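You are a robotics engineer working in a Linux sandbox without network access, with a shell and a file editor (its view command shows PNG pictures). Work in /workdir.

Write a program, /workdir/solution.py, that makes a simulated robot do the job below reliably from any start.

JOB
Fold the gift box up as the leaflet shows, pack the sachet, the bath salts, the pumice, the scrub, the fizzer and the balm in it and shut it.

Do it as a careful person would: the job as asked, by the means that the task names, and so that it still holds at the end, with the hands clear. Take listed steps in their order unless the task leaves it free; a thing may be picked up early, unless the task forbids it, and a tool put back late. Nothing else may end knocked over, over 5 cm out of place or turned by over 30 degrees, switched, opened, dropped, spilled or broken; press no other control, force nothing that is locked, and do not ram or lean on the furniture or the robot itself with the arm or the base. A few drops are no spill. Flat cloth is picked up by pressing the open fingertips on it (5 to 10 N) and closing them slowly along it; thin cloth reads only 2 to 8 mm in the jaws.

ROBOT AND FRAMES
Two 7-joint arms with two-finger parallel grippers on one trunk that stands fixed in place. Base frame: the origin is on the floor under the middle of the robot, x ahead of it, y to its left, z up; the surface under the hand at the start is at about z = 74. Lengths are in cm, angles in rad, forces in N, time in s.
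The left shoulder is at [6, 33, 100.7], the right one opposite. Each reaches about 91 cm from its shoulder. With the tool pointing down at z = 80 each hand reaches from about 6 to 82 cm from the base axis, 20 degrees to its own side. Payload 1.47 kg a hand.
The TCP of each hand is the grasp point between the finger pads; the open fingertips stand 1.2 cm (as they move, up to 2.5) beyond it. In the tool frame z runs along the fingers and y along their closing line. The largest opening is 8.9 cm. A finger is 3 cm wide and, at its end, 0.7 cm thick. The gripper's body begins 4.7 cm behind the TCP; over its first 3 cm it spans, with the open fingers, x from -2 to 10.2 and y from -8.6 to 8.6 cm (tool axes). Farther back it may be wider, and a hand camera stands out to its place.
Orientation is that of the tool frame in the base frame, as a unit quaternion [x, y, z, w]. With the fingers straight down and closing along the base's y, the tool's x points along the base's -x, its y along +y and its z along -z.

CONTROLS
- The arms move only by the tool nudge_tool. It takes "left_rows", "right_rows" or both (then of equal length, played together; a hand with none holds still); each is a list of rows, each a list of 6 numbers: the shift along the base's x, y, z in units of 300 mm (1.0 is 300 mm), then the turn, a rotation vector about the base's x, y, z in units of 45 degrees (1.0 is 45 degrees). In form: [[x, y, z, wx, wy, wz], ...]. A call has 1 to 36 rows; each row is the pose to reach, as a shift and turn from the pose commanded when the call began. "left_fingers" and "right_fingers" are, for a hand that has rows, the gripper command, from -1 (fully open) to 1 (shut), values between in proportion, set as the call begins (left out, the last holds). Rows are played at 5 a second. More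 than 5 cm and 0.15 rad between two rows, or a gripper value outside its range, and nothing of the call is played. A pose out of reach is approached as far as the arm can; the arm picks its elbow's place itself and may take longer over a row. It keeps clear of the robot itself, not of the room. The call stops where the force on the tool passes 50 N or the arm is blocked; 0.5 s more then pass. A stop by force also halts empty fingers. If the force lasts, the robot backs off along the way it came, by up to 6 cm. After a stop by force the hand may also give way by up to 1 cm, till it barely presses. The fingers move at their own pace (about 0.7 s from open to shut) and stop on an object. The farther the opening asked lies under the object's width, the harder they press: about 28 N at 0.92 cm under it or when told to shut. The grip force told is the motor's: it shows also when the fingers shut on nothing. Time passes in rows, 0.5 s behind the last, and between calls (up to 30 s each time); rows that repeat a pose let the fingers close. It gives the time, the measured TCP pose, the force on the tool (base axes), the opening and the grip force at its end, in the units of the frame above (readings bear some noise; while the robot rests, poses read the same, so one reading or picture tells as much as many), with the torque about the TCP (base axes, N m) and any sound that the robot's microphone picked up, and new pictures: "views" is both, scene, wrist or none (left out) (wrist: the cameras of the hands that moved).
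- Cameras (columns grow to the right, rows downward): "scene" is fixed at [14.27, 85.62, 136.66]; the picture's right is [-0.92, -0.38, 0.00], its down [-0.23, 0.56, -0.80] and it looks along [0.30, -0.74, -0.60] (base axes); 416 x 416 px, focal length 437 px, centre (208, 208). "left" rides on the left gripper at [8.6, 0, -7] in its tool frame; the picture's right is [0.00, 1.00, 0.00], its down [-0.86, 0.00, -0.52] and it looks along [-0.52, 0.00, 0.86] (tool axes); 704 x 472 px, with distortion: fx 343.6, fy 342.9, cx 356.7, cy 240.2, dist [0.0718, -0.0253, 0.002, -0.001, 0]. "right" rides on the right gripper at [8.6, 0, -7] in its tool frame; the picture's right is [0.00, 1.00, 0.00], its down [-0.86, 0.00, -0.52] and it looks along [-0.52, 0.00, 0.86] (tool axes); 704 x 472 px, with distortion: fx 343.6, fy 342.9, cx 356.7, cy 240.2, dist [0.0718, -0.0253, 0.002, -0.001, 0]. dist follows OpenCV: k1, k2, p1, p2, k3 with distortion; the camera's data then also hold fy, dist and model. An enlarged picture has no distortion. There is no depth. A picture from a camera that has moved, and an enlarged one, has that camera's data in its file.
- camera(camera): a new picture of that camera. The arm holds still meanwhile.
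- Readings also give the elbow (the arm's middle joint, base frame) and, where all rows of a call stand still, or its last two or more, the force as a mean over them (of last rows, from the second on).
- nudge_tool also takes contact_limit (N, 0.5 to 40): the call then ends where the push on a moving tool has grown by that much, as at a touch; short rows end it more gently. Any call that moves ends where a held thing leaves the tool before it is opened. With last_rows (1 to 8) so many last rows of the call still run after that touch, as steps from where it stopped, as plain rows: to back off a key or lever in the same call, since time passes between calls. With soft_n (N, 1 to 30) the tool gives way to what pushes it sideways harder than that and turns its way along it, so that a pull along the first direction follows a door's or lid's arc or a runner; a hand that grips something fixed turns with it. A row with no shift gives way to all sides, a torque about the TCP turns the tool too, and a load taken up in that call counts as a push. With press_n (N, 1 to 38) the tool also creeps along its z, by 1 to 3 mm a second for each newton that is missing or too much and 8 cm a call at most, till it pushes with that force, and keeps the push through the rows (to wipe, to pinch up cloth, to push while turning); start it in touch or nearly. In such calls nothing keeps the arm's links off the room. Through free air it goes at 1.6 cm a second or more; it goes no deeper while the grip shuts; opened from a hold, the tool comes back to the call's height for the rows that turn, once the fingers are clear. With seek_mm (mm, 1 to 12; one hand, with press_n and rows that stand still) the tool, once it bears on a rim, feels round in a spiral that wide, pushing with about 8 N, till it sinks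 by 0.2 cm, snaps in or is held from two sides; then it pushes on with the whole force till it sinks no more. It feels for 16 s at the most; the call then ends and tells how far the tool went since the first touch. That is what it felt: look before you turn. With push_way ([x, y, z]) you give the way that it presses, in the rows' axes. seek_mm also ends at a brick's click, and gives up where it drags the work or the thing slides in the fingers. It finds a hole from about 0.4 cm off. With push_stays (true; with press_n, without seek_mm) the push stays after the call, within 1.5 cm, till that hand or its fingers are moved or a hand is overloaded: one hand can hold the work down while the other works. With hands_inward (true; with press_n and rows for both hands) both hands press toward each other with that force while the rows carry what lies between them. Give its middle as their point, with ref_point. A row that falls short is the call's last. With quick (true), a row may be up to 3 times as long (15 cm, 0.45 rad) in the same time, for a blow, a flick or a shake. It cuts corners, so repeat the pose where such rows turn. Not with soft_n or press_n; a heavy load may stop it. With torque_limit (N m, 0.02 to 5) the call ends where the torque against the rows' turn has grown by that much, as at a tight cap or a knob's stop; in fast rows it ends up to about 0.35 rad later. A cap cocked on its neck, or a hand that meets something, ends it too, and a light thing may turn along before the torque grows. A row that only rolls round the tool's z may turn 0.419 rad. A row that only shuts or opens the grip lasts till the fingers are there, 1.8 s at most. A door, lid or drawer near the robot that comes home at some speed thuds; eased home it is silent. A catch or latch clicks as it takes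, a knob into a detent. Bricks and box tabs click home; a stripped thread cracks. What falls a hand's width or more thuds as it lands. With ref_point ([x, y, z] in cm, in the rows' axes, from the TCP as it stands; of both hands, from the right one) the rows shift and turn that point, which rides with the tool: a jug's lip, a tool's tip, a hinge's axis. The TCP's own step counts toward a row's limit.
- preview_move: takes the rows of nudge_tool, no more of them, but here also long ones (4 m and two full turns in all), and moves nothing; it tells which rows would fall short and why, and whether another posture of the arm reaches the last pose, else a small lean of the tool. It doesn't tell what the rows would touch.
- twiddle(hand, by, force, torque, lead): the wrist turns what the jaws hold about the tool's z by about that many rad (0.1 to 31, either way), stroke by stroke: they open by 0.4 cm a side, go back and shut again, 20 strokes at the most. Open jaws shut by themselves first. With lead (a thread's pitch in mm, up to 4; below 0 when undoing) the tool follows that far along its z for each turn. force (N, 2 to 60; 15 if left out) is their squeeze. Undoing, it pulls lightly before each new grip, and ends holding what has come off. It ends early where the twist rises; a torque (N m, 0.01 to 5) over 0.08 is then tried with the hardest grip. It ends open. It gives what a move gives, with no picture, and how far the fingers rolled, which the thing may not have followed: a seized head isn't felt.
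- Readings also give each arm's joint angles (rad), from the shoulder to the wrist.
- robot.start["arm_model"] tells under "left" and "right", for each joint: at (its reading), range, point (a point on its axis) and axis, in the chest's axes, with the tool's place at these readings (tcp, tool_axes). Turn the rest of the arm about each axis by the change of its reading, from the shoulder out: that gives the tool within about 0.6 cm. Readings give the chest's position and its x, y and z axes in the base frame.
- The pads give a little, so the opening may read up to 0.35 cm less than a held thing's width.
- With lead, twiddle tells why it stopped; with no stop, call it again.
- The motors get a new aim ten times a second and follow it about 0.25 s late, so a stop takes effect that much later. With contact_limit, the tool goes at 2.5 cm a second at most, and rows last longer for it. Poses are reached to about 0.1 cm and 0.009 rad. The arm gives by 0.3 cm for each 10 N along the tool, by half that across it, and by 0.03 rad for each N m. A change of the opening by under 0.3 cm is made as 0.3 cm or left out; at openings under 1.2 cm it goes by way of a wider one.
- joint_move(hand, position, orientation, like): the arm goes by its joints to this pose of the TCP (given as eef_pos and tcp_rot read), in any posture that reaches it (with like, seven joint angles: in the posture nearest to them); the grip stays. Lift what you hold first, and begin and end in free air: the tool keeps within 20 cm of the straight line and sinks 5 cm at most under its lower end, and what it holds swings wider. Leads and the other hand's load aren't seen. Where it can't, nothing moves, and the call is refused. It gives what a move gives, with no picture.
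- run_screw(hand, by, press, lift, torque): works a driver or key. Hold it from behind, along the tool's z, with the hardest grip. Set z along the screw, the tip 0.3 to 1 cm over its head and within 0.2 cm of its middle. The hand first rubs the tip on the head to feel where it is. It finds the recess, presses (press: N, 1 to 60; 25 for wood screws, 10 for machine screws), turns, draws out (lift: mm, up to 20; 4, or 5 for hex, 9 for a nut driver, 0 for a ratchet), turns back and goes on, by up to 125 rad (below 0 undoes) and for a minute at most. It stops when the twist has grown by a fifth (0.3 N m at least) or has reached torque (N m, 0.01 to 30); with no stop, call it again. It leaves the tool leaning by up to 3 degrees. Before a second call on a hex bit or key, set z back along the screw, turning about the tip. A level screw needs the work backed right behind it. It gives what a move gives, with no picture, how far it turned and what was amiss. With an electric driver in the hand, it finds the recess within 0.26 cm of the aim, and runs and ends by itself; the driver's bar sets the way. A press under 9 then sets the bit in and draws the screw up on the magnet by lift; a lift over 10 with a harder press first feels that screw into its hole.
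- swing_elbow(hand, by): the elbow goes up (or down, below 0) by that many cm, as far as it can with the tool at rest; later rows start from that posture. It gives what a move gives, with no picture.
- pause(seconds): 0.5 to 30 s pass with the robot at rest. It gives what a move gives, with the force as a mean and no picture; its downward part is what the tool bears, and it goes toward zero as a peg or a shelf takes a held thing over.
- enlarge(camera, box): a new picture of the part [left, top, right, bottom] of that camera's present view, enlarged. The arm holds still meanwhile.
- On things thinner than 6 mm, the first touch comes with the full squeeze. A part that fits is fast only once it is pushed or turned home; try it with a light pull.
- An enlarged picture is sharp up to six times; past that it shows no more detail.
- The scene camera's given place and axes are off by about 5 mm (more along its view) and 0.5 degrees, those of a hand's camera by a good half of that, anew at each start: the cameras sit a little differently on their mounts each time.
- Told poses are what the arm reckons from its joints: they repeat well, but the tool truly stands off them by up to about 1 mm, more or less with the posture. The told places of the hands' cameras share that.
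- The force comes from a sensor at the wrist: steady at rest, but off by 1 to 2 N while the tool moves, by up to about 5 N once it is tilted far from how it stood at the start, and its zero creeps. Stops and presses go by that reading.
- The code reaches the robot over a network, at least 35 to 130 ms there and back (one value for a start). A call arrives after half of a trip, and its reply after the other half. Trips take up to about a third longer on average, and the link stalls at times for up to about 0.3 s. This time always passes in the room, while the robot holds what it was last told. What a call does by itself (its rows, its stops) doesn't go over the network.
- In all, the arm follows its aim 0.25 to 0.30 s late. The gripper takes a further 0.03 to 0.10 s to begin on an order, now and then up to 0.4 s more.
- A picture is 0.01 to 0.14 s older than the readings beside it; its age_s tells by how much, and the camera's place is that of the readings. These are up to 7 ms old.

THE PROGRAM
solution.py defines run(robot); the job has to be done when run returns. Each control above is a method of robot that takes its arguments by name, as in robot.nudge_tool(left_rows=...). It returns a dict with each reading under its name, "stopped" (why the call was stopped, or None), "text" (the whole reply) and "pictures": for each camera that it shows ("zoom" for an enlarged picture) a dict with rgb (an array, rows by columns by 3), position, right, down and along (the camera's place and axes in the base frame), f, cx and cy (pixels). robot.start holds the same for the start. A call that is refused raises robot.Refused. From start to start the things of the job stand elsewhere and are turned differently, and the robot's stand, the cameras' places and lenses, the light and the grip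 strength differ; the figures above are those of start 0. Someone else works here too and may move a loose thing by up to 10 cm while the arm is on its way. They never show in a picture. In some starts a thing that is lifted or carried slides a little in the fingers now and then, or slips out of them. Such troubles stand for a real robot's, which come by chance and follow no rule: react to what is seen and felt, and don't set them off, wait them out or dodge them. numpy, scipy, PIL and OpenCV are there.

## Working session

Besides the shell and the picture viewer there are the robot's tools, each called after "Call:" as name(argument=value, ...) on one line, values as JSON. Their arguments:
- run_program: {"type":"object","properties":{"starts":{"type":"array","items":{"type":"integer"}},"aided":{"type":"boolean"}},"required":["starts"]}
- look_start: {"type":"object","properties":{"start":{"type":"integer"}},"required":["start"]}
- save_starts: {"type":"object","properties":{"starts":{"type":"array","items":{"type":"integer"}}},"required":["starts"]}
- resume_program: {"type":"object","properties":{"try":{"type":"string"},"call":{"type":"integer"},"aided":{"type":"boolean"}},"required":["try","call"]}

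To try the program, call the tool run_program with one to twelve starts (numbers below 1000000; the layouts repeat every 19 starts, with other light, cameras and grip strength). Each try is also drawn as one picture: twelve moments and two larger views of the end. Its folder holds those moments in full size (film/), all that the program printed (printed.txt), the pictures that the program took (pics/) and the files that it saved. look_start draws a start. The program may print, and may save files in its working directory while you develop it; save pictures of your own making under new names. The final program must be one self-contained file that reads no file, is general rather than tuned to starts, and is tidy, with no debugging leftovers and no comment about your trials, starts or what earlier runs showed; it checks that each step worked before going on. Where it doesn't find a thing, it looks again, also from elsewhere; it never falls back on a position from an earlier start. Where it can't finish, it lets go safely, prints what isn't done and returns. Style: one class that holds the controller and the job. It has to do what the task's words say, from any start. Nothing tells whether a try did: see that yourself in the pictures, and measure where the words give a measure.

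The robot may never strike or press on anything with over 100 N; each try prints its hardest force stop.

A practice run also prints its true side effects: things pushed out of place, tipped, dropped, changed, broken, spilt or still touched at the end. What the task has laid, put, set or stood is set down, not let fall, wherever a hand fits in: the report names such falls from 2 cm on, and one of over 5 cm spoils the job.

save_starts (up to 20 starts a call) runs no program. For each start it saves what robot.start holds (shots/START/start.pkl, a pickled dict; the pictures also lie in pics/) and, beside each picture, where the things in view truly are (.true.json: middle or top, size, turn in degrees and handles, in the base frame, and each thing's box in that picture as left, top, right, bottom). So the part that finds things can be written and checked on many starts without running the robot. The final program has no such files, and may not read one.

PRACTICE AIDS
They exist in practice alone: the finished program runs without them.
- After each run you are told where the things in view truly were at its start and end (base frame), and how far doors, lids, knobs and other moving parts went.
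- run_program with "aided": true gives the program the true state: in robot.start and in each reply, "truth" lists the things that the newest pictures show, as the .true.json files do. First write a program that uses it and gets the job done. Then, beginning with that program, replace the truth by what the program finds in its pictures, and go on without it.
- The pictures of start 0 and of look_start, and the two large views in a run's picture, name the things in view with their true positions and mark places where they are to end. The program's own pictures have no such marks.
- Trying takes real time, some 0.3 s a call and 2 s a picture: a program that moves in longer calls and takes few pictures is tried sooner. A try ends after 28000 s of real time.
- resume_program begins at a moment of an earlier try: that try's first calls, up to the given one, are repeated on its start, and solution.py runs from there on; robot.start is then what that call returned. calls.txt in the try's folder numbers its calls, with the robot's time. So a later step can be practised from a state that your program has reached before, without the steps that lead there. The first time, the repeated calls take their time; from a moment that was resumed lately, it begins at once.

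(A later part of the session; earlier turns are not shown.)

```bash
cd /workdir && cat src/e_pack.py src/f_job.py src/dev.py
```

```text
    # Packing

    def blobs(self, picture, name, centre, span):
        """Patches of an item's tint and outline within `span` of a place, the most distinct first."""
        item, cell = ITEMS[name], 0.15
        steps = np.arange(-span, span, cell)
        x, y = np.meshgrid(centre[0] + steps, centre[1] + steps)
        rays = self.project(picture, self.box, np.dstack([x, y, np.full_like(x, TABLE + 2)]))
        rgb = np.nan_to_num(self.sample(picture, picture['rgb'], rays)) + 8
        tints = np.log(rgb[..., ::2] / rgb[..., 1:2])
        distance = cv2.medianBlur(np.float32(np.linalg.norm(tints - item.tint, axis=2) + (rgb.max(2) < 45)), 5)
        disc, groups = cv2.getStructuringElement(cv2.MORPH_ELLIPSE, (7, 7)), []
        for limit in np.geomspace(0.04, 0.8, 36):
            mask = cv2.morphologyEx(np.uint8(distance < limit), cv2.MORPH_OPEN, disc)
            for outline in cv2.findContours(mask, cv2.RETR_LIST, cv2.CHAIN_APPROX_SIMPLE)[0]:
                middle, sides, heading = cv2.minAreaRect(outline)
                excess = cell * vec(max(sides), min(sides)) - (item.length, item.width)
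                area = -cv2.contourArea(outline, oriented=True)
                if excess.min() < -0.9 or excess.max() > 1.4 or area < 0.68 * sides[0] * sides[1]:
                    continue
                inside = cv2.fillPoly(np.zeros_like(mask), [outline], 1) > 0
                tint = np.median(tints[inside], axis=0)
                if min(ITEMS.values(), key=lambda other: math.dist(other.tint, tint)).tint != item.tint:
                    continue
                blob = Blob(vec(*centre[:2]) - span + cell * vec(*middle), heading + 90 * (sides[0] < sides[1]),
                            np.median(rgb[inside, 1]))
                group = next((group for group in groups if math.dist(group[0].place, blob.place) < 1.5), None)
                if group:
                    group.append(blob)
                else:
                    groups.append([blob])
        return [group[len(group) // 2] for group in sorted(groups, key=len, reverse=True) if len(group) > 1]

    def packed(self, name):
        """Whether an item lies in the box, clear of where the wings and the flap come down."""
        if name not in self.items:
            return False
        x, y, _ = np.transpose([self.local(vec(*point, TABLE)) for point in self.outline(name)])
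        return abs(x).max() < 7.9 and -6.5 < y.min() and y.max() < 8.5

    def outline(self, name):
        (length, width, _, _), blob = ITEMS[name], self.items[name]
        ring = vec(*((cos(a), sin(a)) for a in range(0, 360, 15)))
        shape = ring if length == width else ring / abs(ring).max(1, keepdims=True)
        return blob.place + shape * (length / 2, width / 2) @ yawed(-blob.heading)[:2, :2]

    def sight(self, picture, name, centre, span):
        """Note where a picture shows an item; of the two grey ones, the pumice is the darker."""
        twins = [other for other in ITEMS if other != name and ITEMS[other].tint == ITEMS[name].tint]
        blobs = self.blobs(picture, name, centre, span)[:1 + len(twins)]
        if len(blobs) > 1 and not any(map(self.packed, [name] + twins)):
            blobs.sort(key=lambda blob: blob.brightness, reverse=name == 'scrub')
            self.items[twins[0]] = blobs[1]
        blobs = [blob for blob in blobs
                 if all(math.dist(blob.place, self.items[twin].place) > 2.5 for twin in twins if twin in self.items)]
        if blobs:
            self.items[name] = blobs[0]
        return bool(blobs)

    def find_items(self, names, first=0):
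        """Look over the table and into the box, from one place after another, till these items have been seen."""
        missing, x, y = list(names), self.box['x'], self.box['y']
        for name in names:
            self.items.pop(name, None)
        views = [(x + 4, -14, 42), (x - 2, y - 4, 30), (x + 14, -16, 36), (x - 8, -18, 34), (x, -2, 30)]
        for view in views[first:] + views[:first]:
            rot = tool(15, np.clip(view[0] - 25, 10, 33), 195)
            self.travel('right', (vec(*view) + (0, 0, TABLE) - rot @ LENS, rot), 20, OPEN)
            picture = self.shoot('right')
            missing = [name for name in missing if not self.sight(picture, name, view, 30)]
            if not missing:
                return

    def spy(self, name):
        """Look for an item from where the hand hovers over it, and from beside there in case of glare."""
        start, rot = self.aim['right']
        for offset in ((0, 0, 0), (-6, 0, 2), (0, 6, 2)):
            self.move('right', [(start + offset, rot)])
            if self.sight(self.shoot('right'), name, self.items[name].place, 14):
                return True
        return False

    def room(self, name, place, azimuth, half):
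        """How far a rectangle with these half sides, laid at a place, keeps from the card and the other items."""
        card = self.rims(self.frames(self.box), self.rim_panel > 0)[:, :2]
        points = np.vstack([card] + [self.outline(other) for other in self.items if other != name])
        return (abs((points - place) @ yawed(azimuth)[:2, :2]) - half).max(1).min()

    def free_slot(self, name, crosswise):
        """The place nearest to an item's slot that leaves room for it and for the fingers."""
        length, width, _, slot = ITEMS[name]
        fingers = (length / 2 + 1.6, 1.6) if crosswise else (1.6, width / 2 + 1.6)

        def cost(point):
            place = self.at((*point, 0), tool(0))[0][:2]
            room = min(self.room(name, place, self.box['yaw'], half) for half in (fingers, (length / 2, width / 2)))
            return math.dist(point, slot) - 30 * min(room, 0.3)

        across, along = (middle + 0.4 * np.arange(-28, 29) for middle in slot)
        return min(((x, y) for x in across[abs(across) + length / 2 < 7.4] for y in along[abs(along) < 3.7]), key=cost)

    def plan_grip(self, name):
        """The grip's azimuth and lean, and whether it spans the item's length, for both taking and setting down."""
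        (length, width, _, slot), (place, heading, _) = ITEMS[name], self.items[name]
        x, y = place - SHOULDER['right']
        radial = math.degrees(math.atan2(y, x))
        target = self.at((*slot, 0), tool(0))[0][:2]
        grips = [(radial + extra, False) for extra in range(-40, 81, 10)]
        if length > width:
            grips = [(radial + wrap(heading + extra - radial), extra % 180 > 0) for extra in (0, 90, 180, 270)]

        def cost(plan):
            azimuth, crosswise, lean = plan
            wrists = [math.dist(point - 27 * sin(lean) * vec(cos(way), sin(way)), SHOULDER['right'])
                      for point, way in ((place, azimuth), (target, self.box['yaw'] + 90 * crosswise))]
            strain = sum(abs(wrist - np.clip(wrist, 25, 69.5)) for wrist in wrists)
            twist = abs(azimuth - np.clip(azimuth, max(radial - 60, -20), radial + 90))
            room = self.room(name, place, azimuth, (1.6, (length if crosswise else width) / 2 + 2.5))
            return (strain + twist / 5 - 3 * min(room, 0.5) + 0.5 * crosswise
                    + abs(lean) / 30 + abs(azimuth - radial - 10) / 200)

        return min(((*grip, lean) for grip in grips for lean in range(-12, 31, 3)), key=cost)

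    def take(self, name):
        """Hover over an item, follow it if it has moved, and grip it; gives the grip's plan."""
        for _ in range(4):
            if name not in self.items:
                self.find_items([name])
                if name not in self.items:
                    raise RuntimeError('it is not in sight')
            (azimuth, crosswise, lean), before = self.plan_grip(name), self.items[name]
            span = ITEMS[name].length if crosswise else ITEMS[name].width
            rot = tool(azimuth, lean, azimuth + 180)
            self.travel('right', (vec(*before.place, TABLE + 12) - 2 * rot[:, 2], rot), 14, span + 2.4)
            if not self.spy(name):
                del self.items[name]
                continue
            place, heading, _ = self.items[name]
            if ITEMS[name].length > ITEMS[name].width:
                azimuth += wrap(heading - before.heading, 180)
            if math.dist(place, before.place) < 1.2:
                break
        else:
            raise RuntimeError('it does not keep its place')
        rot = tool(azimuth, lean, azimuth + 180)
        low = vec(*place, TABLE + 1 + 1.6 * abs(sin(lean))) - rot @ tips(span)
        self.move('right', [(low + (0, 0, height), rot) for height in (8, 3)], step=2, hold=0)
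        if self.move('right', [(low, rot)], contact_limit=6, hold=2) and self.gap('right', (low, rot)) > 0.6:
            raise RuntimeError('a finger has landed on something')
        for squeeze in (0.4, 0.8, 1.2):
            self.jaws('right', span - squeeze)
            if self.reading['right_gripper_force'] > 8:
                self.load = name
                return crosswise, lean
        raise RuntimeError('the jaws have missed it')

    def set_down(self):
        """Lower what the right hand holds till it touches, and let go of it."""
        place, rot = self.aim['right']
        lowest = (place + rot @ tips(self.reading['right_opening']))[2] - 1.6 * abs(rot[2, 0])
        self.shift('right', vec(0, 0, TABLE + 0.45 - lowest), contact_limit=4)
        self.load = None
        self.jaws('right', self.reading['right_opening'] + 0.9)
        self.shift('right', -8 * rot[:, 2], step=1.5)

    def pack(self, name):
        """Carry an item, as low as it can go, to a free place in the box."""
        crosswise, lean = self.take(name)
        rot = tool(90 * crosswise, lean, 90 * crosswise + 180)
        offset = tips(self.reading['right_opening']) + (0, 0, 1.6 * abs(sin(lean)))
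        del self.items[name]
        height = 4.3 if self.where('right')[1] < -12 else 7
        self.shift('right', vec(0, 0, height - 1), step=1.5)
        self.glide('right', self.at((0, -14, height), rot, offset), step=2)
        for _ in range(3):
            self.move('right', [self.at((0, -14, 7), rot, offset)], step=1.5)
            before = self.at((0, -14, 7), rot, offset)
            if not self.look('right') and not self.look('left'):
                self.busy.add('right')
                self.inspect()
                self.busy.discard('right')
            if math.dist(before[0], self.at((0, -14, 7), rot, offset)[0]) < 2:
                break
        x, y = self.free_slot(name, crosswise)
        self.move('right', [self.at(point, rot, offset) for point in ((x, y, 7), (x, y, 3.3))], step=1.5)
        if self.reading['right_gripper_force'] < 2:
            raise RuntimeError('it has slipped out of the fingers')
        self.set_down()
        self.items[name] = Blob(self.at((x, y, 0), tool(0))[0][:2], self.box['yaw'], 0)
        self.shift('right', vec(0, 0, 4))
        self.spy(name)

    # Shutting

    def sweep_lid(self):
        """Push the lid up and over with the left fingers, and keep it pressed forward near its crease."""
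        rot, edge = tool(90, 22, 90), tips() - (1.6, 0, 0)
        self.approach('right', (0, -13, 9), self.across_front(55), tips(), 0)
        self.move('right', [self.outer_pad(y, 3.5, 55, 0) for y in (-11, -8.75)], step=1.5)
        self.busy.add('right')
        self.travel('left', self.at((0, 28, 3), rot, edge), self.clearance('left') + 3, 0)
        self.move('left', [self.at(point, rot, edge) for point in ((0, 19, 3.5), (0, 15, 6.3))], step=1.2, hold=0)
        self.move('left', [self.at((0, 5.8, 6.3), rot, edge)], step=0.5)
        self.busy.add('left')
        self.press('left', 9, hold=4)
        self.press('left', 16, push_stays=True)

    def shut_lid(self):
        """Bring the lid down under one finger while the other curls the flap in behind the front wall."""
        def pose(lid, inset, lean, above=0):
            rot, (spin, shift) = self.across_front(lean + lid - 90), self.panel('lid', back_wall=90, lid=lid)
            return self.at(spin @ (0, 28.3 - inset, -above) + shift, rot, fingertip(rot, (0, 1, 0), 3.4))

        self.outcomes = [dict(zip(('back wall', 'lid', 'flap'), angles)) for angles in (
            (89, 91, 85), (88, 82, 85), (85, 85, 55), (70, 70, 55), (55, 50, 55), (40, 35, 55), (25, 20, 55))]
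        self.sweep_lid()
        rot = self.across_front(55)
        self.move('right', [self.at((0, -16, 7), rot), self.at((0, -16, 14), rot), pose(62, 0, 42, 2)], 3.4)
        self.move('right', [pose(70, 0.5, 42), pose(70, 3.3, 42), pose(78, 3.3, 42)], step=0.4)
        self.move('right', [pose(78, 3.1, lean) for lean in (35, 28, 21, 14)] + [
            pose(lid, 2.8, lean) for lid, lean in ((81, 10), (84, 10), (87, 5), (89, 0), (90, 0))], step=0.4, hold=2)
        self.press('right', 12, hold=6)
        for hand in SHOULDER:
            self.lift_off(hand)
        self.inspect(self.outcomes)

    def is_shut(self):
        return self.box['back wall'] + self.box['lid'] > 175 and self.box['flap'] > 72

    # The job

    def let_go(self):
        """Set down what is held, draw the hands back along their fingers and lift them clear."""
        for hand in sorted(SHOULDER, key=lambda hand: hand in self.busy):
            with contextlib.suppress(RuntimeError, self.robot.Refused):
                self.sync(hand)
                opening, grip = self.reading[hand + '_opening'], self.reading[hand + '_gripper_force']
                if hand == 'right' and self.load and grip > 2:
                    self.set_down()
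                elif opening > 0.1 and grip > 8:
                    self.jaws(hand, min(opening + 1.5, OPEN))
                self.shift(hand, -4 * self.aim[hand][1][:, 2])
                self.lift_off(hand, 5)
        self.load = None
        self.busy.clear()

    def ensure(self, what, done, action, *arguments, tries=3):
        """Repeat a step until it shows to have worked."""
        self.outcomes = []
        for _ in range(tries):
            if done():
                return
            try:
                action(*arguments)
            except (RuntimeError, self.robot.Refused) as trouble:
                print(f'{what}: {trouble}')
                self.let_go()
                self.inspect([{}] + self.outcomes)
        if not done():
            raise RuntimeError(f'{what} has failed')

    def bent(self, name, angle):
        return lambda: self.box[name] > angle

    def prepare(self):
        self.survey()
        self.ensure('calibrating the hand cameras', lambda: ('left', 0) in self.box, self.calibrate)

    def fold_sides(self):
        for k, room in ((NEAR, 16), (FAR, 10)):
            goal, wall = self.spot(room, 18, 22, 35), SIDE[k] + ' wall'
            if k == NEAR or self.box['x'] > 52:
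                self.ensure('laying the blank square', lambda: not self.misplaced(goal), self.lay_blank, goal, tries=5)
            self.ensure('the ' + wall, self.bent(wall, 70), self.fold_wall, k)

    def fold_ears(self):
        for end, k in (('back', FAR), ('back', NEAR), ('front', NEAR), ('front', FAR)):
            ear = f'{SIDE[k]} {end} ear'
            self.ensure('the ' + ear, self.bent(ear, 68), self.fold_ear, k, end)
        for k in (FAR, NEAR):
            self.seat_ear(k)

    def fold_front(self):
        self.ensure('the front wall', lambda: self.clicks >= 2 and self.box['front wall'] > 80, self.lock_front)

    def fold_back(self):
        self.ensure('lifting the flap', lambda: self.box['flap'] > 13 or self.lid_is_up(), self.lift_flap)
        self.ensure('the back wall', self.bent('back wall', 28), self.raise_back)

    def fold_lid(self):
        x, _ = self.spot(*FOOTPRINT)
        for k, yaw in ((FAR, np.clip(1.5 * (x - 36), 0, 32)), (NEAR, np.clip(x - 54, -12, 0))):
            wing = SIDE[k] + ' wing'
            self.bring_round(yaw)
            self.ensure('the ' + wing, self.bent(wing, 66), self.twist_wing, k)
            self.ensure('the ' + wing, self.bent(wing, 91), self.crease_wing, k)
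        self.bring_round(0)
        self.ensure('the flap', self.bent('flap', 42), self.twist_flap)
        self.release_front()

    def bring_round(self, yaw):
        goal = self.spot(*FOOTPRINT)
        self.ensure('moving the box within reach', lambda: not self.misplaced(goal, yaw), self.slide_box, goal, yaw)

    def pack_all(self):
        self.find_items(ITEMS)
        for _ in range(3):
            for name in ITEMS:
                self.ensure('packing the ' + name, lambda: self.packed(name), self.pack, name, tries=5)
            laid = dict(self.items)
            self.find_items(ITEMS, first=1)
            self.items = {**laid, **self.items}
            if all(map(self.packed, ITEMS)):
                return
        raise RuntimeError('not everything stays in the box')

    def shut(self):
        self.ensure('shutting the lid', self.is_shut, self.shut_lid)

    def stages(self):
        return [('finding the blank', self.prepare), ('the side walls', self.fold_sides), ('the ears', self.fold_ears),
                ('the front wall', self.fold_front), ('the back wall', self.fold_back),
                ('the wings and the flap', self.fold_lid), ('packing', self.pack_all), ('shutting the lid', self.shut)]

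    def work(self):
        stages = self.stages()
        for index, (_, stage) in enumerate(stages):
            try:
                stage()
            except (RuntimeError, self.robot.Refused) as trouble:
                self.let_go()
                print(f'Stopped, since {trouble}. Not done:', ', '.join(what for what, _ in stages[index:]))
                return
        print('The box is folded, packed and shut.')


import pickle, time, traceback, base64, zlib, os
np.set_printoptions(precision=2, suppress=True, linewidth=200)
NAMES = {n: 'gift box ' + n.replace('near wall', 'left side').replace('far wall', 'right side').replace('near', 'left').replace('far', 'right').replace('wing', 'lid wing').replace('flap', 'lid flap') for n in PANELS if n != 'base'}
SHORT = {n: ''.join(w[0] for w in n.split()) + {'flap': 'l', 'near wing': 'g', 'far wing': 'g', 'front wall': 'r'}.get(n, '') for n in NAMES}


class Dev(GiftPacker):
    def __init__(self, robot):
        self.truth = {}; self.n = 0; self.logf = open('log.txt', 'w'); self.looks = 0
        for t in robot.start.get('truth') or []: self.truth[t['name']] = t
        super().__init__(robot)

    def log(self, *a):
        print(f'{self.n} t{self.reading["time_s"]:.0f}', *a, file=self.logf, flush=True)

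    def call(self, control, **a):
        r = super().call(control, **a); self.n += 1
        for t in r.get('truth') or []: self.truth[t['name']] = t
        if r.get('stopped'): self.log('STOP', r['stopped'][:110])
        if r.get('heard'): self.log('HEARD', r['heard'])
        if control != 'camera':
            for h in SHOULDER:
                if h + '_rows' in a or a.get('hand') == h or (control == 'pause' and abs(self.force(h)).max() > 1.5):
                    self.log('   .', sys._getframe(2).f_code.co_name, h[0], self.where(h), self.force(h).round(1), self.reading[h + '_opening'], f"g{self.reading[h + '_gripper_force']:.0f}", np.round(self.reading[h + '_joint angles'], 1), *([np.round(self.reading['right_elbow'][1])] if h == 'right' else []))
        return r

    trace = 0

    def move(self, hand, poses, opening=None, **k):
        if not self.trace or len(poses) < 4: return super().move(hand, poses, opening, **k)
        for i in range(0, len(poses), self.trace):
            super().move(hand, poses[i:i + self.trace], opening, **{**k, 'hold': 1}); o = 'left' if hand == 'right' else 'right'
            self.log('      other', *self.force(o).round(), self.angles(hand) if getattr(self, 'watch', 0) else '')

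    def fell_short(self, hand):
        self.log('SHORT', hand, round(self.gap(hand), 2), self.reading[hand + '_joint angles'])
        super().fell_short(hand)

    def report(self, tag):
        g = self.truth.get('gift box'); b = self.box
        s = f"{tag} {b['x']:.2f} {b['y']:.2f} {b['yaw']:.1f}"
        if g: s += f" e({b['x'] - g['centre'][0]:.1f} {b['y'] - g['centre'][1]:.1f} {b['yaw'] - g['yaw']:.1f})"
        for n, tn in NAMES.items():
            t = self.truth.get(tn, {}).get('now')
            if abs(b[n]) > 2 or abs(t or 0) > 2:
                s += f" {SHORT[n]}{b[n]:.0f}" + (f"/{t:.0f}" if t is not None and abs(t - b[n]) > 2 else '')
        self.log(s)

    def best_fit(self, pictures, starts, guesses):
        state, share = super().best_fit(pictures, starts, guesses)
        found, shown, pictures, fits = self.seen
        keep, self.box = self.box, state
        self.report(f"look{self.looks} {''.join(p['camera'][0] for p in pictures)} {found}/{shown}"); self.box = keep
        pickle.dump(dict(starts=starts, after=state, guesses=guesses, truth=self.truth, reading={k: v for k, v in self.reading.items() if k != 'pictures'},
                         pictures=[{**{k: v for k, v in p.items() if k not in ('green', 'contrast', 'rgb')}} for p in pictures], n=self.n), open(f'look{self.looks:03d}.pkl', 'wb'))
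        self.looks += 1
        return state, share

    def map_table(self, pictures):
        super().map_table(pictures); self.report('survey')
        cv2.imwrite('free.png', self.free[::-1, ::-1] * 255)

    def sight(self, picture, name, centre, span):
        r = super().sight(picture, name, centre, span); t = self.truth.get(name)
        if r or span < 30: self.log('sight', name, r and self.items[name].place.round(1), *(['e', (self.items[name].place - t['centre'][:2]).round(1), round(wrap(self.items[name].heading - t['yaw'], 180)) * (ITEMS[name].length > 5)] if r and t else []))
        return r

    def plan_grip(self, name):
        r = super().plan_grip(name); self.log('grip', np.round(r)); return r

    def free_slot(self, *a):
        r = super().free_slot(*a); self.log('slot', np.round(r, 1)); return r

    def tuck_elbow(self):
        n = self.n; super().tuck_elbow()
        if self.n > n: self.log('SWING', round(self.swivel), self.reading['right_elbow'])

    def unwind(self, hand, pose):
        self.log('UNWIND', hand); super().unwind(hand, pose)

    def spot(self, *a):
        g = super().spot(*a); self.log('spot', g); return g

    def calibrate(self):
        sup=self.support
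        def support(*a):
            r=sup(*a); self.log('cal', r[0], r[1]); return r
        self.support=support
        try: super().calibrate()
        finally: del self.support
        self.report('calibrated'); self.log(vec(*[self.box[h, i] for h in SHOULDER for i in range(6)]))

    def ensure(self, what, *a, **k):
        self.log('==', what); pickle.dump(self.snapshot(), open(f'state{self.n:04d}.pkl', 'wb'))
        return super().ensure(what, *a, **k)

    def say(self, tag, h='right'):
        print(tag, self.where(h), self.force(h).round(1), self.reading[h + '_opening'], self.reading[h + '_gripper_force'], self.reading.get('heard') or '', end=' | ')
        self.call('camera', camera=h)
        print(' '.join(f"{SHORT[n]}{self.truth[NAMES[n]]['now']:.0f}" for n in getattr(self, 'watch', ()) if NAMES[n] in self.truth), np.round(self.truth['gift box']['centre'][:2], 2) if 'gift box' in self.truth else '')

    def angles(self, h):
        self.call('camera', camera=h); g = self.truth['gift box']
        return ' '.join(f"{SHORT[n]}{self.truth[NAMES[n]]['now']:.0f}" for n in self.watch if NAMES[n] in self.truth) + ' ' + str(self.local(vec(*g['centre']))[:2].round(1))

    def snapshot(self):
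        return {k: {n: tuple(b) for n, b in self.items.items()} if k == 'items' else getattr(self, k) for k in ('box', 'busy', 'aim', 'free', 'n', 'truth', 'clicks', 'items') if hasattr(self, k)}


import sys
def run(robot):
    job = Dev(robot)
    if RESUME: job.__dict__.update(pickle.loads(zlib.decompress(base64.b64decode(RESUME))))
    job.items = {n: Blob(*b) for n, b in job.items.items()}
    try:
        if exp: exp(job)
        for _, stage in job.stages()[FIRST:LAST]:
            stage()
        print('done', job.n, job.reading['time_s'])
    except Exception:
        tb = traceback.extract_tb(sys.exc_info()[2]); m = ' > '.join(f.name for f in tb) + ' ' + repr(sys.exc_info()[1])[:200]; print(m); job.log(m)
```

```bash
cd /workdir && cat src/c_see.py; cat build.py multi.py an.sh ll.sh lg.sh fl.sh ed.py; nproc; df -h /workdir | tail -1
```

```text
    # The card as the cameras see it

    def frames(self, state):
        """For each panel, the rotation and shift that take it from the flat blank to the base frame."""
        frames = {}
        for name, (parent, point, (u, v), _) in PANELS.items():
            if parent is None:
                frames[name] = yawed(state['yaw']), vec(state['x'], state['y'], TABLE)
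            else:
                (rot, shift), fold = frames[parent], turn((v, -u, 0), state[name])
                pivot = vec(*point, CARD / 2)
                frames[name] = rot @ fold, shift + rot @ (pivot - fold @ pivot)
        return frames

    @staticmethod
    def eye(picture, state):
        """Place and axes of a picture's camera, corrected for how it sits on its mount."""
        axes = np.column_stack([picture['right'], picture['down'], picture['along']])
        error = vec(*(state.get((picture['camera'], i), 0) for i in range(6)))
        return picture['position'] + axes @ error[:3], axes @ turn(error[3:], 1)

    def project(self, picture, state, points):
        """Base-frame points as directions (x / z, y / z) from the camera."""
        place, axes = self.eye(picture, state)
        seen = (points - place) @ axes
        return seen[..., :2] / np.maximum(seen[..., 2:], 1e-3)

    @staticmethod
    def sample(picture, image, rays):
        """The image's values in a two-dimensional array of directions; nan outside the picture."""
        x, y = np.moveaxis(np.clip(rays, -1.4, 1.4), -1, 0)
        k1, k2, p1, p2, k3 = picture.get('dist', np.zeros(5))
        r = x * x + y * y
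        gain = 1 + r * (k1 + r * (k2 + r * k3))
        u = picture['cx'] + picture['f'] * (x * gain + 2 * p1 * x * y + p2 * (r + 2 * x * x))
        v = picture['cy'] + picture.get('fy', picture['f']) * (y * gain + p1 * (r + 2 * y * y) + 2 * p2 * x * y)
        return cv2.remap(image, np.float32(u - 0.5), np.float32(v - 0.5), cv2.INTER_LINEAR,
                         borderValue=(math.nan,) * 3)

    def prepared(self, picture, camera):
        """The picture with measures of greenness added, and the hand's own fingers blanked out."""
        rgb = cv2.GaussianBlur(np.float32(picture['rgb']), (0, 0), 0.8)
        picture = {key: np.asarray(value) for key, value in picture.items() if value is not None}
        picture['camera'] = camera
        if camera in SHOULDER:
            (place, rot), opening = self.pose_of(camera), self.reading[camera + '_opening']
            half, end = opening / 2, tips(opening)[2] + 0.2
            for side in (-1, 1):
                corners = vec(*((x, side * y, z) for x in (-1.8, 1.8) for y, z in (
                    (half - 0.3, end), (half + 1.1, end), (half + 2.2, -1.5), (half - 0.6, -4.5), (half + 4.5, -4.5))))
                pixels = self.project(picture, {}, place + corners @ rot.T) * picture['f'] + (picture['cx'], picture['cy'])
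                cv2.fillConvexPoly(rgb, cv2.convexHull(np.int32(pixels)), (math.nan,) * 3)
        red, green, blue = cv2.split(rgb)
        return {**picture, 'rgb': rgb, 'contrast': green - red,
                'green': np.minimum(green - red, 2 * (green - blue) + 4) / (green + red + 12)}

    def first_hit(self, picture, state, frames, rays):
        """Depth of the card along each direction, and whether a green face is met there, not a cut edge."""
        place, axes = self.eye(picture, state)
        ways = np.column_stack([rays, np.ones(len(rays))]) @ axes.T
        depth, face = np.full(len(rays), np.inf), np.zeros(len(rays), bool)
        for name, (rot, shift) in frames.items():
            normals, limits = self.bounds[name]
            rate = ways @ (rot @ normals.T)
            room = limits - normals @ (rot.T @ (place - shift))
            crossing = room / np.where(abs(rate) < 1e-9, 1e-9, rate)
            entry = np.where(rate < 0, crossing, -np.inf)
            first = entry.max(1)
            hit = (first < np.where(rate < 0, np.inf, crossing).min(1)) & (first > 0) & (first < depth)
            depth[hit], face[hit] = first[hit], ~self.cut[name][entry.argmax(1)[hit]]
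        return depth, face

    def rims(self, frames, picked=slice(None), ahead=0.0):
        """Base-frame points on the panels' outlines."""
        index = self.rim_panel[picked]
        rots, shifts = (np.array(part)[index] for part in zip(*frames.values()))
        return np.einsum('nij,nj->ni', rots, self.rim[picked] + ahead * self.rim_way[picked]) + shifts

    def match(self, picture, state, radius):
        """Find the borders of green that the model predicts, each within `radius` pixels along its normal.

        Gives the outline points in view, their normals, where the borders were seen, and which were found.
        """
        frames, pixel = self.frames(state), 1 / picture['f']
        place, axes = self.eye(picture, state)
        points = self.rims(frames)
        rays = self.project(picture, state, points)
        normals = (self.project(picture, state, self.rims(frames, ahead=0.1)) - rays)[:, ::-1] * (1, -1)
        normals /= np.linalg.norm(normals, axis=1, keepdims=True) + 1e-12
        picked = np.flatnonzero(np.isfinite(self.sample(picture, picture['green'], rays[None])[0]))
        points, rays, normals = points[picked], rays[picked], normals[picked]
        depth = (points - place) @ axes[:, 2]
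        (_, ahead), (_, behind), (front, just_ahead), (rear, just_behind) = (
            self.first_hit(picture, state, frames, rays + normals * pixel * step) for step in (2, -2, 0.2, -0.2))
        shown = (ahead != behind) & (ahead == just_ahead) & (behind == just_behind)
        shown &= abs(np.minimum(front, rear) - depth) < 0.4
        picked, rays, normals = picked[shown], rays[shown], (normals * np.where(ahead, 1, -1)[:, None])[shown]
        if not len(picked):
            return picked, normals, rays, np.zeros(0, bool)
        steps = np.arange(-radius - 2, radius + 2.1, 0.5)
        grid = rays[:, None] + normals[:, None] * steps[:, None] * pixel
        green, contrast = (self.sample(picture, picture[key], grid) for key in ('green', 'contrast'))
        inner, outer = green[:, 8:], green[:, :-8]
        slope = np.nan_to_num(contrast[:, 5:-3] - contrast[:, 3:-5]).clip(0)
        slope *= (inner > 0.1) & (outer < 0.45 * inner)
        best = (slope * np.exp(-(steps[4:-4] / radius) ** 2)).argmax(1)
        weight = slope ** 3 * (abs(np.arange(slope.shape[1]) - best[:, None]) <= 3)
        offset = weight @ steps[4:-4] / (weight.sum(1) + 1e-9)
        return picked, normals, rays + normals * offset[:, None] * pixel, slope.max(1) > 2.5

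    def fit(self, pictures, state, spreads, radii=(12, 8, 5, 3, 3)):
        """Refine the state's entries named in `spreads` (how far each may be off) against the pictures."""
        state, keys = dict(state), list(spreads)
        spread, guess = vec(*spreads.values()), vec(*(state.setdefault(key, 0.0) for key in keys))
        for radius in radii:
            found = [[part[hit] for part in parts]
                     for *parts, hit in (self.match(picture, state, radius) for picture in pictures)]

            def misses(values):
                trial = {**state, **dict(zip(keys, values))}
                frames = self.frames(trial)
                return np.concatenate([
                    ((self.project(picture, trial, self.rims(frames, picked)) - seen) * normals).sum(1)
                    * picture['f'] for picture, (picked, normals, seen) in zip(pictures, found)])

            values = vec(*(state[key] for key in keys))
            miss = misses(values)
            slopes = np.column_stack([(misses(values + step) - miss) / 0.01 for step in 0.01 * np.eye(len(keys))])
            change = np.zeros(len(keys))
            for scale in (radius, radius / 2, radius / 3, radius / 4):
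                weighted = slopes.T * 0.1 / (1 + ((miss + slopes @ change) / scale) ** 2) ** 2
                change = np.linalg.solve(weighted @ slopes + np.diag(spread ** -2.0),
                                         (guess - values) / spread ** 2 - weighted @ miss)
            state.update(zip(keys, values + change))
        return state

    def support(self, pictures, state, panels=PANELS):
        """How many of these panels' predicted borders the pictures show, and how many they should."""
        chosen = np.isin(self.rim_panel, [list(PANELS).index(name) for name in panels])
        found = np.concatenate([hit[chosen[picked]]
                                for picked, _, _, hit in (self.match(p, state, 2) for p in pictures)])
        return found.sum(), len(found)

    def search(self, pictures, state, span, step, yaws):
        """The place, within `span` of the state's, where the most of the card falls on green."""
        frames = self.frames({**state, 'x': 0, 'y': 0, 'yaw': 0})
        points = self.rims(frames, np.flatnonzero(self.rim[:, 2] > 0)[::4])
        offsets = np.arange(-span, span + 0.01, step)
        places = vec(*((state['x'] + dx, state['y'] + dy, 0) for dx in offsets for dy in offsets))
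        scores = np.zeros((len(yaws), len(places)))
        for picture in pictures:
            votes = cv2.blur(np.nan_to_num(np.sign(picture['green'] - 0.1)), (5, 5))
            for row, yaw in zip(scores, yaws):
                rays = self.project(picture, state, places[:, None] + points @ yawed(yaw).T)
                row += np.nan_to_num(self.sample(picture, votes, rays)).mean(1)
        i, j = np.unravel_index(scores.argmax(), scores.shape)
        return {**state, 'x': places[j, 0], 'y': places[j, 1], 'yaw': yaws[i]}

    def build_model(self):
        """Each panel as a convex solid, and points along the outlines of both its faces."""
        self.bounds, self.cut, rim, ways, owners = {}, {}, [], [], []
        for index, (name, (_, _, _, outline)) in enumerate(PANELS.items()):
            corners = vec(*outline)
            creases = [(vec(*point), vec(*way)) for other, (parent, point, way, _) in PANELS.items()
                       if parent and name in (other, parent)]
            normals, limits, cut = [(0, 0, 1), (0, 0, -1)], [CARD, 0], [False, False]
            for a, b in zip(corners, np.roll(corners, -1, 0)):
                length = np.linalg.norm(b - a)
                way = (b - a) / length
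                normal = vec(way[1], -way[0])
                normal *= np.sign(normal @ (a - corners.mean(0)))
                crease = any(max(abs((a - point) @ out), abs((b - point) @ out)) < 0.1 for point, out in creases)
                normals.append((*normal, 0))
                limits.append(normal @ a + 0.1 * crease)
                cut.append(not crease)
                for along in np.arange(0.4, length - 0.3, 0.7):
                    rim += [(*(a + way * along + normal * 0.1 * crease), z) for z in (0, CARD)]
                    ways += [(*way, 0)] * 2
                    owners += [index] * 2
            self.bounds[name], self.cut[name] = (vec(*normals), vec(*limits)), np.array(cut)
        self.rim, self.rim_way, self.rim_panel = vec(*rim), vec(*ways), np.array(owners)

import sys,base64,zlib,glob,os
# build.py [first last [run state]]
a=sys.argv[1:]
parts=[open(f).read() for f in sorted(glob.glob('src/[a-f]_*.py'))]
first=int(a[0]) if a else 0; last=int(a[1]) if len(a)>1 else 99
res=''
if len(a)>2:
    d=glob.glob(f'runs/{int(a[2]):03d}_*')[0] if '_' not in a[2] else 'runs/'+a[2]
    res=base64.b64encode(zlib.compress(open(f'{d}/state{int(a[3]):04d}.pkl','rb').read())).decode()
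open('solution.py','w').write(''.join(parts)+open('src/dev.py').read()+(open(os.environ['X']).read() if 'X' in os.environ else 'exp=None\n')+f'FIRST,LAST={first},{last}\nRESUME={res!r}\n')
compile(open('solution.py').read(),'s','exec')
# multi.py first last rundir:n ... : one build that resumes any of these moments
import sys,base64,zlib,glob,os,re
a=sys.argv[1:]; res={}
for x in a[2:]:
    d,n=x.split(':'); t=float(re.search(r'^%s (\S+) s'%n,open(f'runs/{d}/calls.txt').read(),re.M).group(1))
    res[t]=base64.b64encode(zlib.compress(open(f'runs/{d}/state{int(n):04d}.pkl','rb').read())).decode()
dev=open('src/dev.py').read().replace("    if RESUME: job","    RESUME=RESUMES[min(RESUMES,key=lambda t:abs(t-robot.start['time_s']))]\n    if RESUME: job")
open('solution.py','w').write(''.join(open(f).read() for f in sorted(glob.glob('src/[a-f]_*.py')))+dev+(open(os.environ['X']).read() if 'X' in os.environ else 'exp=None\n')+f'FIRST,LAST={a[0]},{a[1]}\nRESUMES={res!r}\n')
compile(open('solution.py').read(),'s','exec'); print(list(res))
#!/bin/bash
./ll.sh $1 $2 $3 | sed -E 's/ t[0-9]+ / /' | awk '/ A /{ $1="";$2=""; print p, "|", $0; next} /HEARD|STOP/{print substr($0,1,70); next} {p=$1" "$5" "$6" "$7" "$8" "$9" "$10" "$11" "$12}' | sed -E 's/ +/ /g'
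#!/bin/bash
# ll.sh dir a b : log lines without joint angles
awk -v a=${2:-0} -v b=${3:-9999} '$1>=a && $1<=b' $(ls -d runs/$1* | head -1)/log.txt | sed -E 's/\[ +/[/g; s/ +/ /g; s/ \]/]/g; s/ \[[^]]*\]( -?[0-9]+\.0)?$/\1/' | cut -c1-150
#!/bin/bash
# lg.sh run [all] : show a run's log without (or with) the move lines
for d in $(ls -d runs/$(printf %03d $1)_*); do echo "## $d"; if [ -z "$2" ]; then grep -v '    \.' $d/log.txt; else awk -v a=$2 -v b=${3:-9999} '$1>=a && $1<=b' $d/log.txt; fi | sed -E 's/\[ +/[/g; s/ +/ /g' | cut -c1-190; done
#!/bin/bash
# fl.sh dir "stage" [count]: compact log from a stage on
d=$(ls -d runs/$1* | head -1); n=$(grep "== $2" $d/log.txt | head -1 | cut -d' ' -f1)
./ll.sh $1 $n | sed -E 's/ t[0-9]+ / /; s/\. (move|\w+) ([lr]) /\2 /; s/ -?[0-9]+\.0$//' | cut -c1-${4:-105} | awk '{k=$2 $3 $4 $5; if(k!=p) print; p=k}' | head -${3:-50}
import re,glob
def sub(old,new,count=1):
    hits=[f for f in sorted(glob.glob('src/*.py')) if old in open(f).read()]
    assert len(hits)==1,(old[:60],hits)
    s=open(hits[0]).read(); assert count==0 or s.count(old)==count,(old[:60],s.count(old))
    open(hits[0],'w').write(s.replace(old,new))
def method(text):
    "replace methods of the same name (not in dev.py)"
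    for block in re.split(r'\n(?=    def |    @static)',text.strip('\n')):
        name=re.search(r'def (\w+)\(',block).group(1)
        for f in sorted(glob.glob('src/[a-f]_*.py')):
            s=open(f).read(); m=re.search(r'^    def '+name+r'\(.*?(?=^\n    [^ ]|\Z)',s,re.S|re.M)
            if m:
                open(f,'w').write(s[:m.start()]+block.rstrip('\n')+'\n'+s[m.end():]); last=name; break
        else:
            for f in sorted(glob.glob('src/[a-f]_*.py')):
                s=open(f).read(); m=re.search(r'^    def '+last+r'\(.*?(?=^\n    [^ ]|\Z)',s,re.S|re.M)
                if m: open(f,'w').write(s[:m.end()].rstrip('\n')+'\n\n'+block.rstrip('\n')+'\n'+s[m.end():]); last=name; break
def drop(name):
    for f in sorted(glob.glob('src/[a-f]_*.py')):
        s=open(f).read(); m=re.search(r'^    def '+name+r'\(.*?(?=^\n    [^ ]|\Z)\n?',s,re.S|re.M)
        if m: open(f,'w').write(s[:m.start()]+s[m.end():]); return
    raise KeyError(name)
2
/dev/vda        252G  2.5G   79G   4% /
```

```bash
cd /workdir && grep -n "== packing" runs/067_start204/log.txt | head; grep -v '    \.' runs/067_start204/log.txt | tail -25 | cut -c1-170; tail -32 runs/067_start204/log.txt | sed -E 's/\[ +/[/g; s/ +/ /g' | cut -c1-150
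```

```text
531:487 t786 == packing the sachet
558:509 t819 == packing the bath salts
504 t813 STOP stopped in row 2 (right hand): the force on the tool changed by as much as was asked; the commanded pose now l
509 t819 sight sachet [42.2 17.6] e [0.1 0. ] 0
509 t819 == packing the bath salts
509 t819 grip [7. 0. 0.]
511 t822 STOP stopped in row 8 (right hand): the arm was blocked (forearm on something outside); the commanded pose is now t
523 t836 SWING -58 [28.91, -40.21, 118.3]
526 t837 look48 lr 409/441 41.89 20.05 -0.1 e(-0.1 0.1 -0.1) fwr89 wt90/81 iw90/98 bw24/26 l23/19 fl52/55 nw92 nfe82/90 nbe103 nwg101 fw88 ffe81/90 fbe89 fwg100
526 t837 grip [7. 0. 0.]
528 t840 STOP stopped in row 4 (right hand): the arm was blocked (forearm on something outside); the commanded pose is now t
540 t854 SWING -53 [29.1, -40.4, 117.89]
543 t855 look49 lr 418/449 41.88 20.07 -0.1 e(-0.1 0.1 -0.1) fwr89 wt90/81 iw90/98 bw24/26 l23/19 fl52/55 nw92 nfe82/90 nbe103 nwg101 fw88 ffe81/90 fbe89 fwg100
543 t855 grip [7. 0. 0.]
545 t858 STOP stopped in row 4 (right hand): the arm was blocked (forearm on something outside); the commanded pose is now t
546 t858 STOP stopped in row 2 (right hand): the arm was blocked; the commanded pose is now the measured one
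553 t866 SWING -55 [28.8, -40.19, 118.4]
556 t867 look50 lr 395/428 41.89 20.10 -0.0 e(-0.1 0.1 -0.0) fwr88 wt90/81 iw90/98 bw24/26 l23/19 fl52/55 nw92 nfe82/90 nbe103 nwg101 fw88 ffe81/90 fbe90 fwg100
556 t867 grip [7. 0. 0.]
558 t870 STOP stopped in row 4 (right hand): the arm was blocked (forearm on something outside); the commanded pose is now t
570 t884 SWING -52 [28.89, -40.2, 118.3]
573 t885 look51 lr 405/437 41.90 20.11 -0.1 e(-0.1 0.1 -0.1) fwr88 wt90/81 iw90/98 bw24/26 l23/19 fl52/55 nw92 nfe82/90 nbe103 nwg101 fw88 ffe81/90 fbe90 fwg100
573 t885 grip [7. 0. 0.]
575 t888 STOP stopped in row 4 (right hand): the arm was blocked (forearm on something outside); the commanded pose is now t
587 t901 SWING -53 [29.11, -40.39, 117.89]
590 t902 look52 lr 417/449 41.88 20.10 -0.1 e(-0.1 0.1 -0.1) fwr88 wt90/81 iw90/98 bw24 l23/19 fl52/55 nw92 nfe82/90 nbe103 nwg102 fw88 ffe81/90 fbe90 fwg99
590 t902 run > pack_all > ensure > ensure RuntimeError('packing the bath salts has failed')
562 t875 . move r [4.5 -25.76 21.44] [0.8 -0.3 -1. ] 5.4 g0 [-0.8 0.8 1.7 2. -0.8 1.3 1.1] -45.0
563 t877 . let_go r [4.59 -25.79 25.46] [0.7 -0.4 -1.1] 5.4 g0 [-0.8 0.8 1.8 1.9 -0.7 1.4 1.1] -44.0
564 t878 . move r [4.56 -25.79 26.46] [0.4 -0.5 -1. ] 5.4 g0 [-0.8 0.8 1.8 1.9 -0.7 1.4 1.1] -44.0
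565 t878 . move l [0.01 21.91 39.45] [-0.4 -0. -0.1] 3.0 g0 [0.1 -0.6 -0.2 2.1 -0.1 1.4 -0.1]
566 t880 . move l [1.06 22.08 30.61] [-0.4 0.2 -0.1] 3.0 g0 [0.1 -0.6 -0.3 2.3 -0.1 1.1 -0.2]
567 t881 . move l [1.06 22.05 30.65] [-0.3 0.2 0.1] 3.0 g0 [0.1 -0.6 -0.3 2.3 -0.1 1.1 -0.2]
568 t882 . move r [4.57 -25.79 26.44] [0.5 -0.5 -0.9] 5.4 g0 [-0.8 0.8 1.8 1.9 -0.7 1.4 1.1] -44.0
569 t883 . move r [6.37 -18.66 18.59] [0.2 -0.6 -0.8] 5.4 g0 [-0.5 0.8 1.5 1.8 -0.8 1.2 1.2] -39.0
570 t884 . tuck_elbow r [6.38 -18.65 18.61] [0.7 -0.7 -0.9] 5.4 g0 [-0.5 0.9 1.6 1.8 -0.9 1.3 1.2] -40.0
570 t884 SWING -52 [28.89, -40.2, 118.3]
571 t885 . move r [6.38 -18.66 18.61] [0.7 -0.6 -0.7] 5.4 g0 [-0.5 0.9 1.6 1.8 -0.9 1.3 1.2] -40.0
573 t885 look51 lr 405/437 41.90 20.11 -0.1 e(-0.1 0.1 -0.1) fwr88 wt90/81 iw90/98 bw24/26 l23/19 fl52/55 nw92 nfe82/90 nbe103 nwg101 fw88 ffe81/90 fb
573 t885 grip [7. 0. 0.]
574 t886 . move r [6.38 -18.67 18.6 ] [0.7 -0.6 -0.7] 5.4 g0 [-0.5 0.9 1.6 1.8 -0.9 1.3 1.2] -40.0
575 t888 STOP stopped in row 4 (right hand): the arm was blocked (forearm on something outside); the commanded pose is now t
575 t888 . move r [4.54 -25.24 17.54] [0.5 -0.4 -0.9] 5.4 g0 [-0.8 0.9 1.7 2. -0.8 1.2 1.1] -45.0
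576 t889 . move l [0.01 22.01 34.52] [-0.3 -0.1 -0.1] 3.0 g0 [0.1 -0.6 -0.3 2.2 -0.1 1.2 -0.1]
577 t891 . let_go l [0.01 21.98 38.57] [-0.3 0.1 -0.2] 3.0 g0 [0.1 -0.6 -0.2 2.1 -0.1 1.3 -0.2]
578 t892 . move l [0. 21.98 39.45] [-0.2 0.2 0. ] 3.0 g0 [0.1 -0.6 -0.2 2.1 -0.1 1.4 -0.2]
579 t893 . move r [4.5 -25.72 21.52] [1.1 -0.3 -0.9] 5.4 g0 [-0.8 0.8 1.8 2. -0.8 1.3 1.1] -45.0
580 t894 . let_go r [4.49 -25.65 25.52] [0.5 -0.6 -0.8] 5.4 g0 [-0.8 0.8 1.8 1.9 -0.7 1.4 1.1] -44.0
581 t895 . move r [4.49 -25.7 26.52] [0.8 -0.7 -0.9] 5.4 g0 [-0.8 0.8 1.8 1.9 -0.7 1.4 1.1] -44.0
582 t896 . move l [-0.01 21.99 39.44] [-0.3 0.3 -0. ] 3.0 g0 [0.1 -0.6 -0.2 2.1 -0.1 1.4 -0.2]
583 t897 . move l [1.13 21.97 30.61] [-0. 0.4 0. ] 3.0 g0 [0.1 -0.6 -0.3 2.3 -0.1 1.1 -0.2]
584 t898 . move l [1.13 21.95 30.63] [-0.2 0.2 0.1] 3.0 g0 [0.1 -0.6 -0.3 2.3 -0.1 1.1 -0.2]
585 t899 . move r [4.48 -25.69 26.51] [0.7 -0.6 -0.7] 5.4 g0 [-0.8 0.8 1.8 1.9 -0.7 1.4 1.1] -44.0
586 t900 . move r [6.37 -18.74 18.6 ] [0.2 -0.1 -1.2] 5.4 g0 [-0.5 0.8 1.5 1.8 -0.8 1.3 1.2] -39.0
587 t901 . tuck_elbow r [6.45 -18.75 18.65] [0.4 -0.5 -0.8] 5.4 g0 [-0.5 0.9 1.6 1.8 -0.9 1.3 1.2] -40.0
587 t901 SWING -53 [29.11, -40.39, 117.89]
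588 t902 . move r [6.44 -18.74 18.64] [0.4 -0.6 -0.9] 5.4 g0 [-0.5 0.9 1.6 1.8 -0.9 1.3 1.2] -40.0
590 t902 look52 lr 417/449 41.88 20.10 -0.1 e(-0.1 0.1 -0.1) fwr88 wt90/81 iw90/98 bw24 l23/19 fl52/55 nw92 nfe82/90 nbe103 nwg102 fw88 ffe81/90 fbe90
590 t902 run > pack_all > ensure > ensure RuntimeError('packing the bath salts has failed')
```

```bash
cd /workdir && sed -n 515,562p runs/067_start204/log.txt | sed -E 's/\[ +/[/g; s/ +/ /g' | cut -c1-140; ls *.py
```

```text
474 t769 sight pumice [28.1 -29.9] e [-0.2 -0.2] 0
474 t769 sight fizzer [35.1 -19.2] e [-0. 0.] 0
474 t769 sight balm [36.9 -27.8] e [-0. 0.] 0
475 t770 . move r [-0.45 -35.2 30.13] [0.8 -0.1 -0.8] 8.89 g0 [-0.8 -1.1 0.8 2.3 0.9 1.3 -0.5] -14.0
476 t774 . move r [-7.67 -5.61 18.68] [1. -0.2 -0.4] 8.89 g0 [-0.8 -0.9 1.5 1.9 0.9 1.2 0.2] -12.0
477 t775 . move r [-7.67 -5.61 18.68] [1. -0.2 -0.4] 8.89 g0 [-0.8 -0.9 1.5 1.9 0.9 1.2 0.2] -12.0
479 t776 . move r [-7.67 -5.61 18.68] [1. -0.2 -0.4] 8.89 g0 [-0.8 -0.9 1.5 1.9 0.9 1.2 0.2] -12.0
480 t779 . move r [11.6 -36.55 23.51] [0.6 -0.3 -0.6] 8.89 g0 [-0.9 -0.6 1.1 2.4 0.9 0.7 -0.6] -18.0
481 t780 . tuck_elbow r [11.58 -36.58 23.52] [0.9 0. -0.9] 8.89 g0 [-1.1 -1. 1.2 2.3 1.3 1. -0.8] -10.0
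481 t780 SWING 37 [-0.41, -9.89, 118.29]
482 t782 . move r [11.62 -36.7 23.51] [0.8 0. -0.8] 8.89 g0 [-1.1 -1. 1.2 2.3 1.3 1. -0.8] -10.0
484 t783 . move r [11.62 -36.68 23.51] [0.8 -0.2 -0.8] 8.89 g0 [-1.1 -1. 1.2 2.3 1.3 1. -0.8] -10.0
485 t785 . move r [-14.55 -39.81 23.28] [0.8 -0.2 -0.5] 8.89 g0 [-0.5 -1.4 0.7 2.7 0.8 1.6 -0.5] -16.0
486 t786 . move r [-14.55 -39.79 23.29] [0.7 -0.1 -0.8] 8.89 g0 [-0.6 -1.4 0.7 2.7 0.8 1.6 -0.5] -15.0
487 t786 sight bath salts [38.7 -36.5] e [0. 0.] 0
487 t786 sight scrub [30.3 -38.7] e [-0. -0.4] 0
487 t786 == packing the sachet
487 t786 grip [17. 0. -3.]
488 t787 . move r [-14.54 -39.8 23.29] [0.7 -0.1 -0.8] 8.89 g0 [-0.6 -1.4 0.7 2.7 0.8 1.6 -0.5] -15.0
489 t788 . move r [-15.46 -41.12 11.62] [0.9 -0.1 -0.7] 6.19 g0 [-0.6 -1.3 1. 2.8 0.9 1.5 -0.6] -14.0
490 t789 . move r [-15.44 -41.12 11.64] [1. -0.2 -0.8] 6.19 g0 [-0.6 -1.3 1. 2.8 0.9 1.5 -0.6] -14.0
491 t790 . move r [-15.44 -41.11 11.64] [1. -0.2 -0.8] 6.19 g0 [-0.6 -1.3 1. 2.8 0.9 1.5 -0.6] -14.0
492 t790 sight sachet [26.6 -21.1] e [0. -0.] 0
493 t792 . move r [-15.27 -41.15 4.08] [0.9 -0.2 -0.6] 6.19 g0 [-0.4 -0.8 1.1 2.9 0.9 1. -0.4] -21.0
494 t795 . move r [-15.29 -41.16 1.11] [0.8 -0.4 -1. ] 6.19 g0 [-0.2 -0.4 0.9 3. 0.7 0.6 -0.2] -27.0
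495 t797 . move r [-15.29 -41.16 1.13] [0.6 -0.3 -0.7] 3.53 g3 [-0.2 -0.4 0.9 3. 0.7 0.6 -0.2] -27.0
496 t798 . move r [-15.31 -41.16 1.14] [0.7 -0.4 -0.5] 3.31 g7 [-0.2 -0.4 0.9 3. 0.7 0.6 -0.2] -27.0
497 t800 . move r [-15.29 -41.16 1.15] [0.7 -0.4 -0.8] 3.19 g14 [-0.2 -0.4 0.9 3. 0.7 0.6 -0.2] -27.0
498 t801 . move r [-15.27 -41.17 4.38] [1.2 -0.2 -0.9] 3.19 g13 [-0.2 -0.6 0.8 3. 0.6 0.8 -0.2] -27.0
499 t805 . move r [-0.01 -13.93 4.45] [0.6 0.3 -1. ] 3.19 g13 [0.1 0.6 0.8 1.9 -0.5 0.9 1.2] -28.0
500 t806 . tuck_elbow r [0.02 -13.92 4.49] [0.2 -0.3 -0.5] 3.19 g13 [-0.2 1.1 1.3 1.9 -1.1 1.2 1.5] -34.0
500 t806 SWING -27 [32.7, -34.2, 113.81]
501 t808 . move r [-0.03 -13.96 7.15] [0.9 -0.6 -1. ] 3.19 g13 [-0.3 1. 1.4 1.8 -1. 1.3 1.4] -34.0
502 t808 look47 r 23/35 41.77 20.08 0.1 e(-0.2 0.1 0.1) fwr90 wt90/81 iw90/98 bw23/26 l23/19 fl52/55 nw92 nfe82/90 nbe103 nwg101 fw89 ffe81/
502 t808 slot [0.2 -2.5]
503 t811 . move r [0.22 -2.5 3.43] [0.9 -0.2 -0.8] 3.19 g14 [0.2 1.2 1.2 1.4 -1.1 1.3 1.5] -23.0
504 t813 STOP stopped in row 2 (right hand): the force on the tool changed by as much as was asked; the commanded pose now l
504 t813 . move r [0.18 -2.47 0.84] [0.8 -0.7 -0.3] 3.19 g13 [0.2 1.2 1.2 1.4 -1.1 1.3 1.5] -23.0
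505 t814 . move r [0.18 -2.47 0.84] [0.7 -0.7 -0.8] 4.1 g0 [0.2 1.2 1.2 1.4 -1.1 1.3 1.5] -23.0
506 t816 . move r [0.57 -2.48 8.83] [0.7 -0.4 -0.7] 4.1 g0 [0.2 1.1 1.3 1.4 -1. 1.4 1.4] -23.0
507 t818 . move r [0.58 -2.44 12.81] [0.7 -0.5 -1.1] 4.1 g0 [0.2 1.1 1.3 1.3 -1. 1.5 1.4] -23.0
508 t819 . move r [0.57 -2.44 12.82] [0.6 -0.5 -1. ] 4.1 g0 [0.2 1.1 1.3 1.3 -1. 1.5 1.4] -23.0
509 t819 sight sachet [42.2 17.6] e [0.1 0. ] 0
509 t819 == packing the bath salts
509 t819 grip [7. 0. 0.]
510 t820 . move r [0.57 -2.44 12.82] [0.7 -0.5 -1. ] 4.1 g0 [0.2 1.1 1.3 1.3 -1. 1.5 1.4] -23.0
511 t822 STOP stopped in row 8 (right hand): the arm was blocked (forearm on something outside); the commanded pose is now t
511 t822 . move r [-1.76 -25.6 12.67] [1. -0.5 -0.5] 5.4 g0 [-0.8 1. 1.7 2.2 -1. 1.3 1.3] -46.0
build.py
e.py
e1.py
e2.py
e3.py
e4.py
e5.py
e6.py
e7.py
e8.py
e9.py
ed.py
lib.py
mont.py
multi.py
ops.py
sh.py
solution.py
t1.py
t2.py
t3.py
t4.py
t5.py
t6.py
t7.py
t8.py
t9.py
vis.py
vt.py
x.py
```

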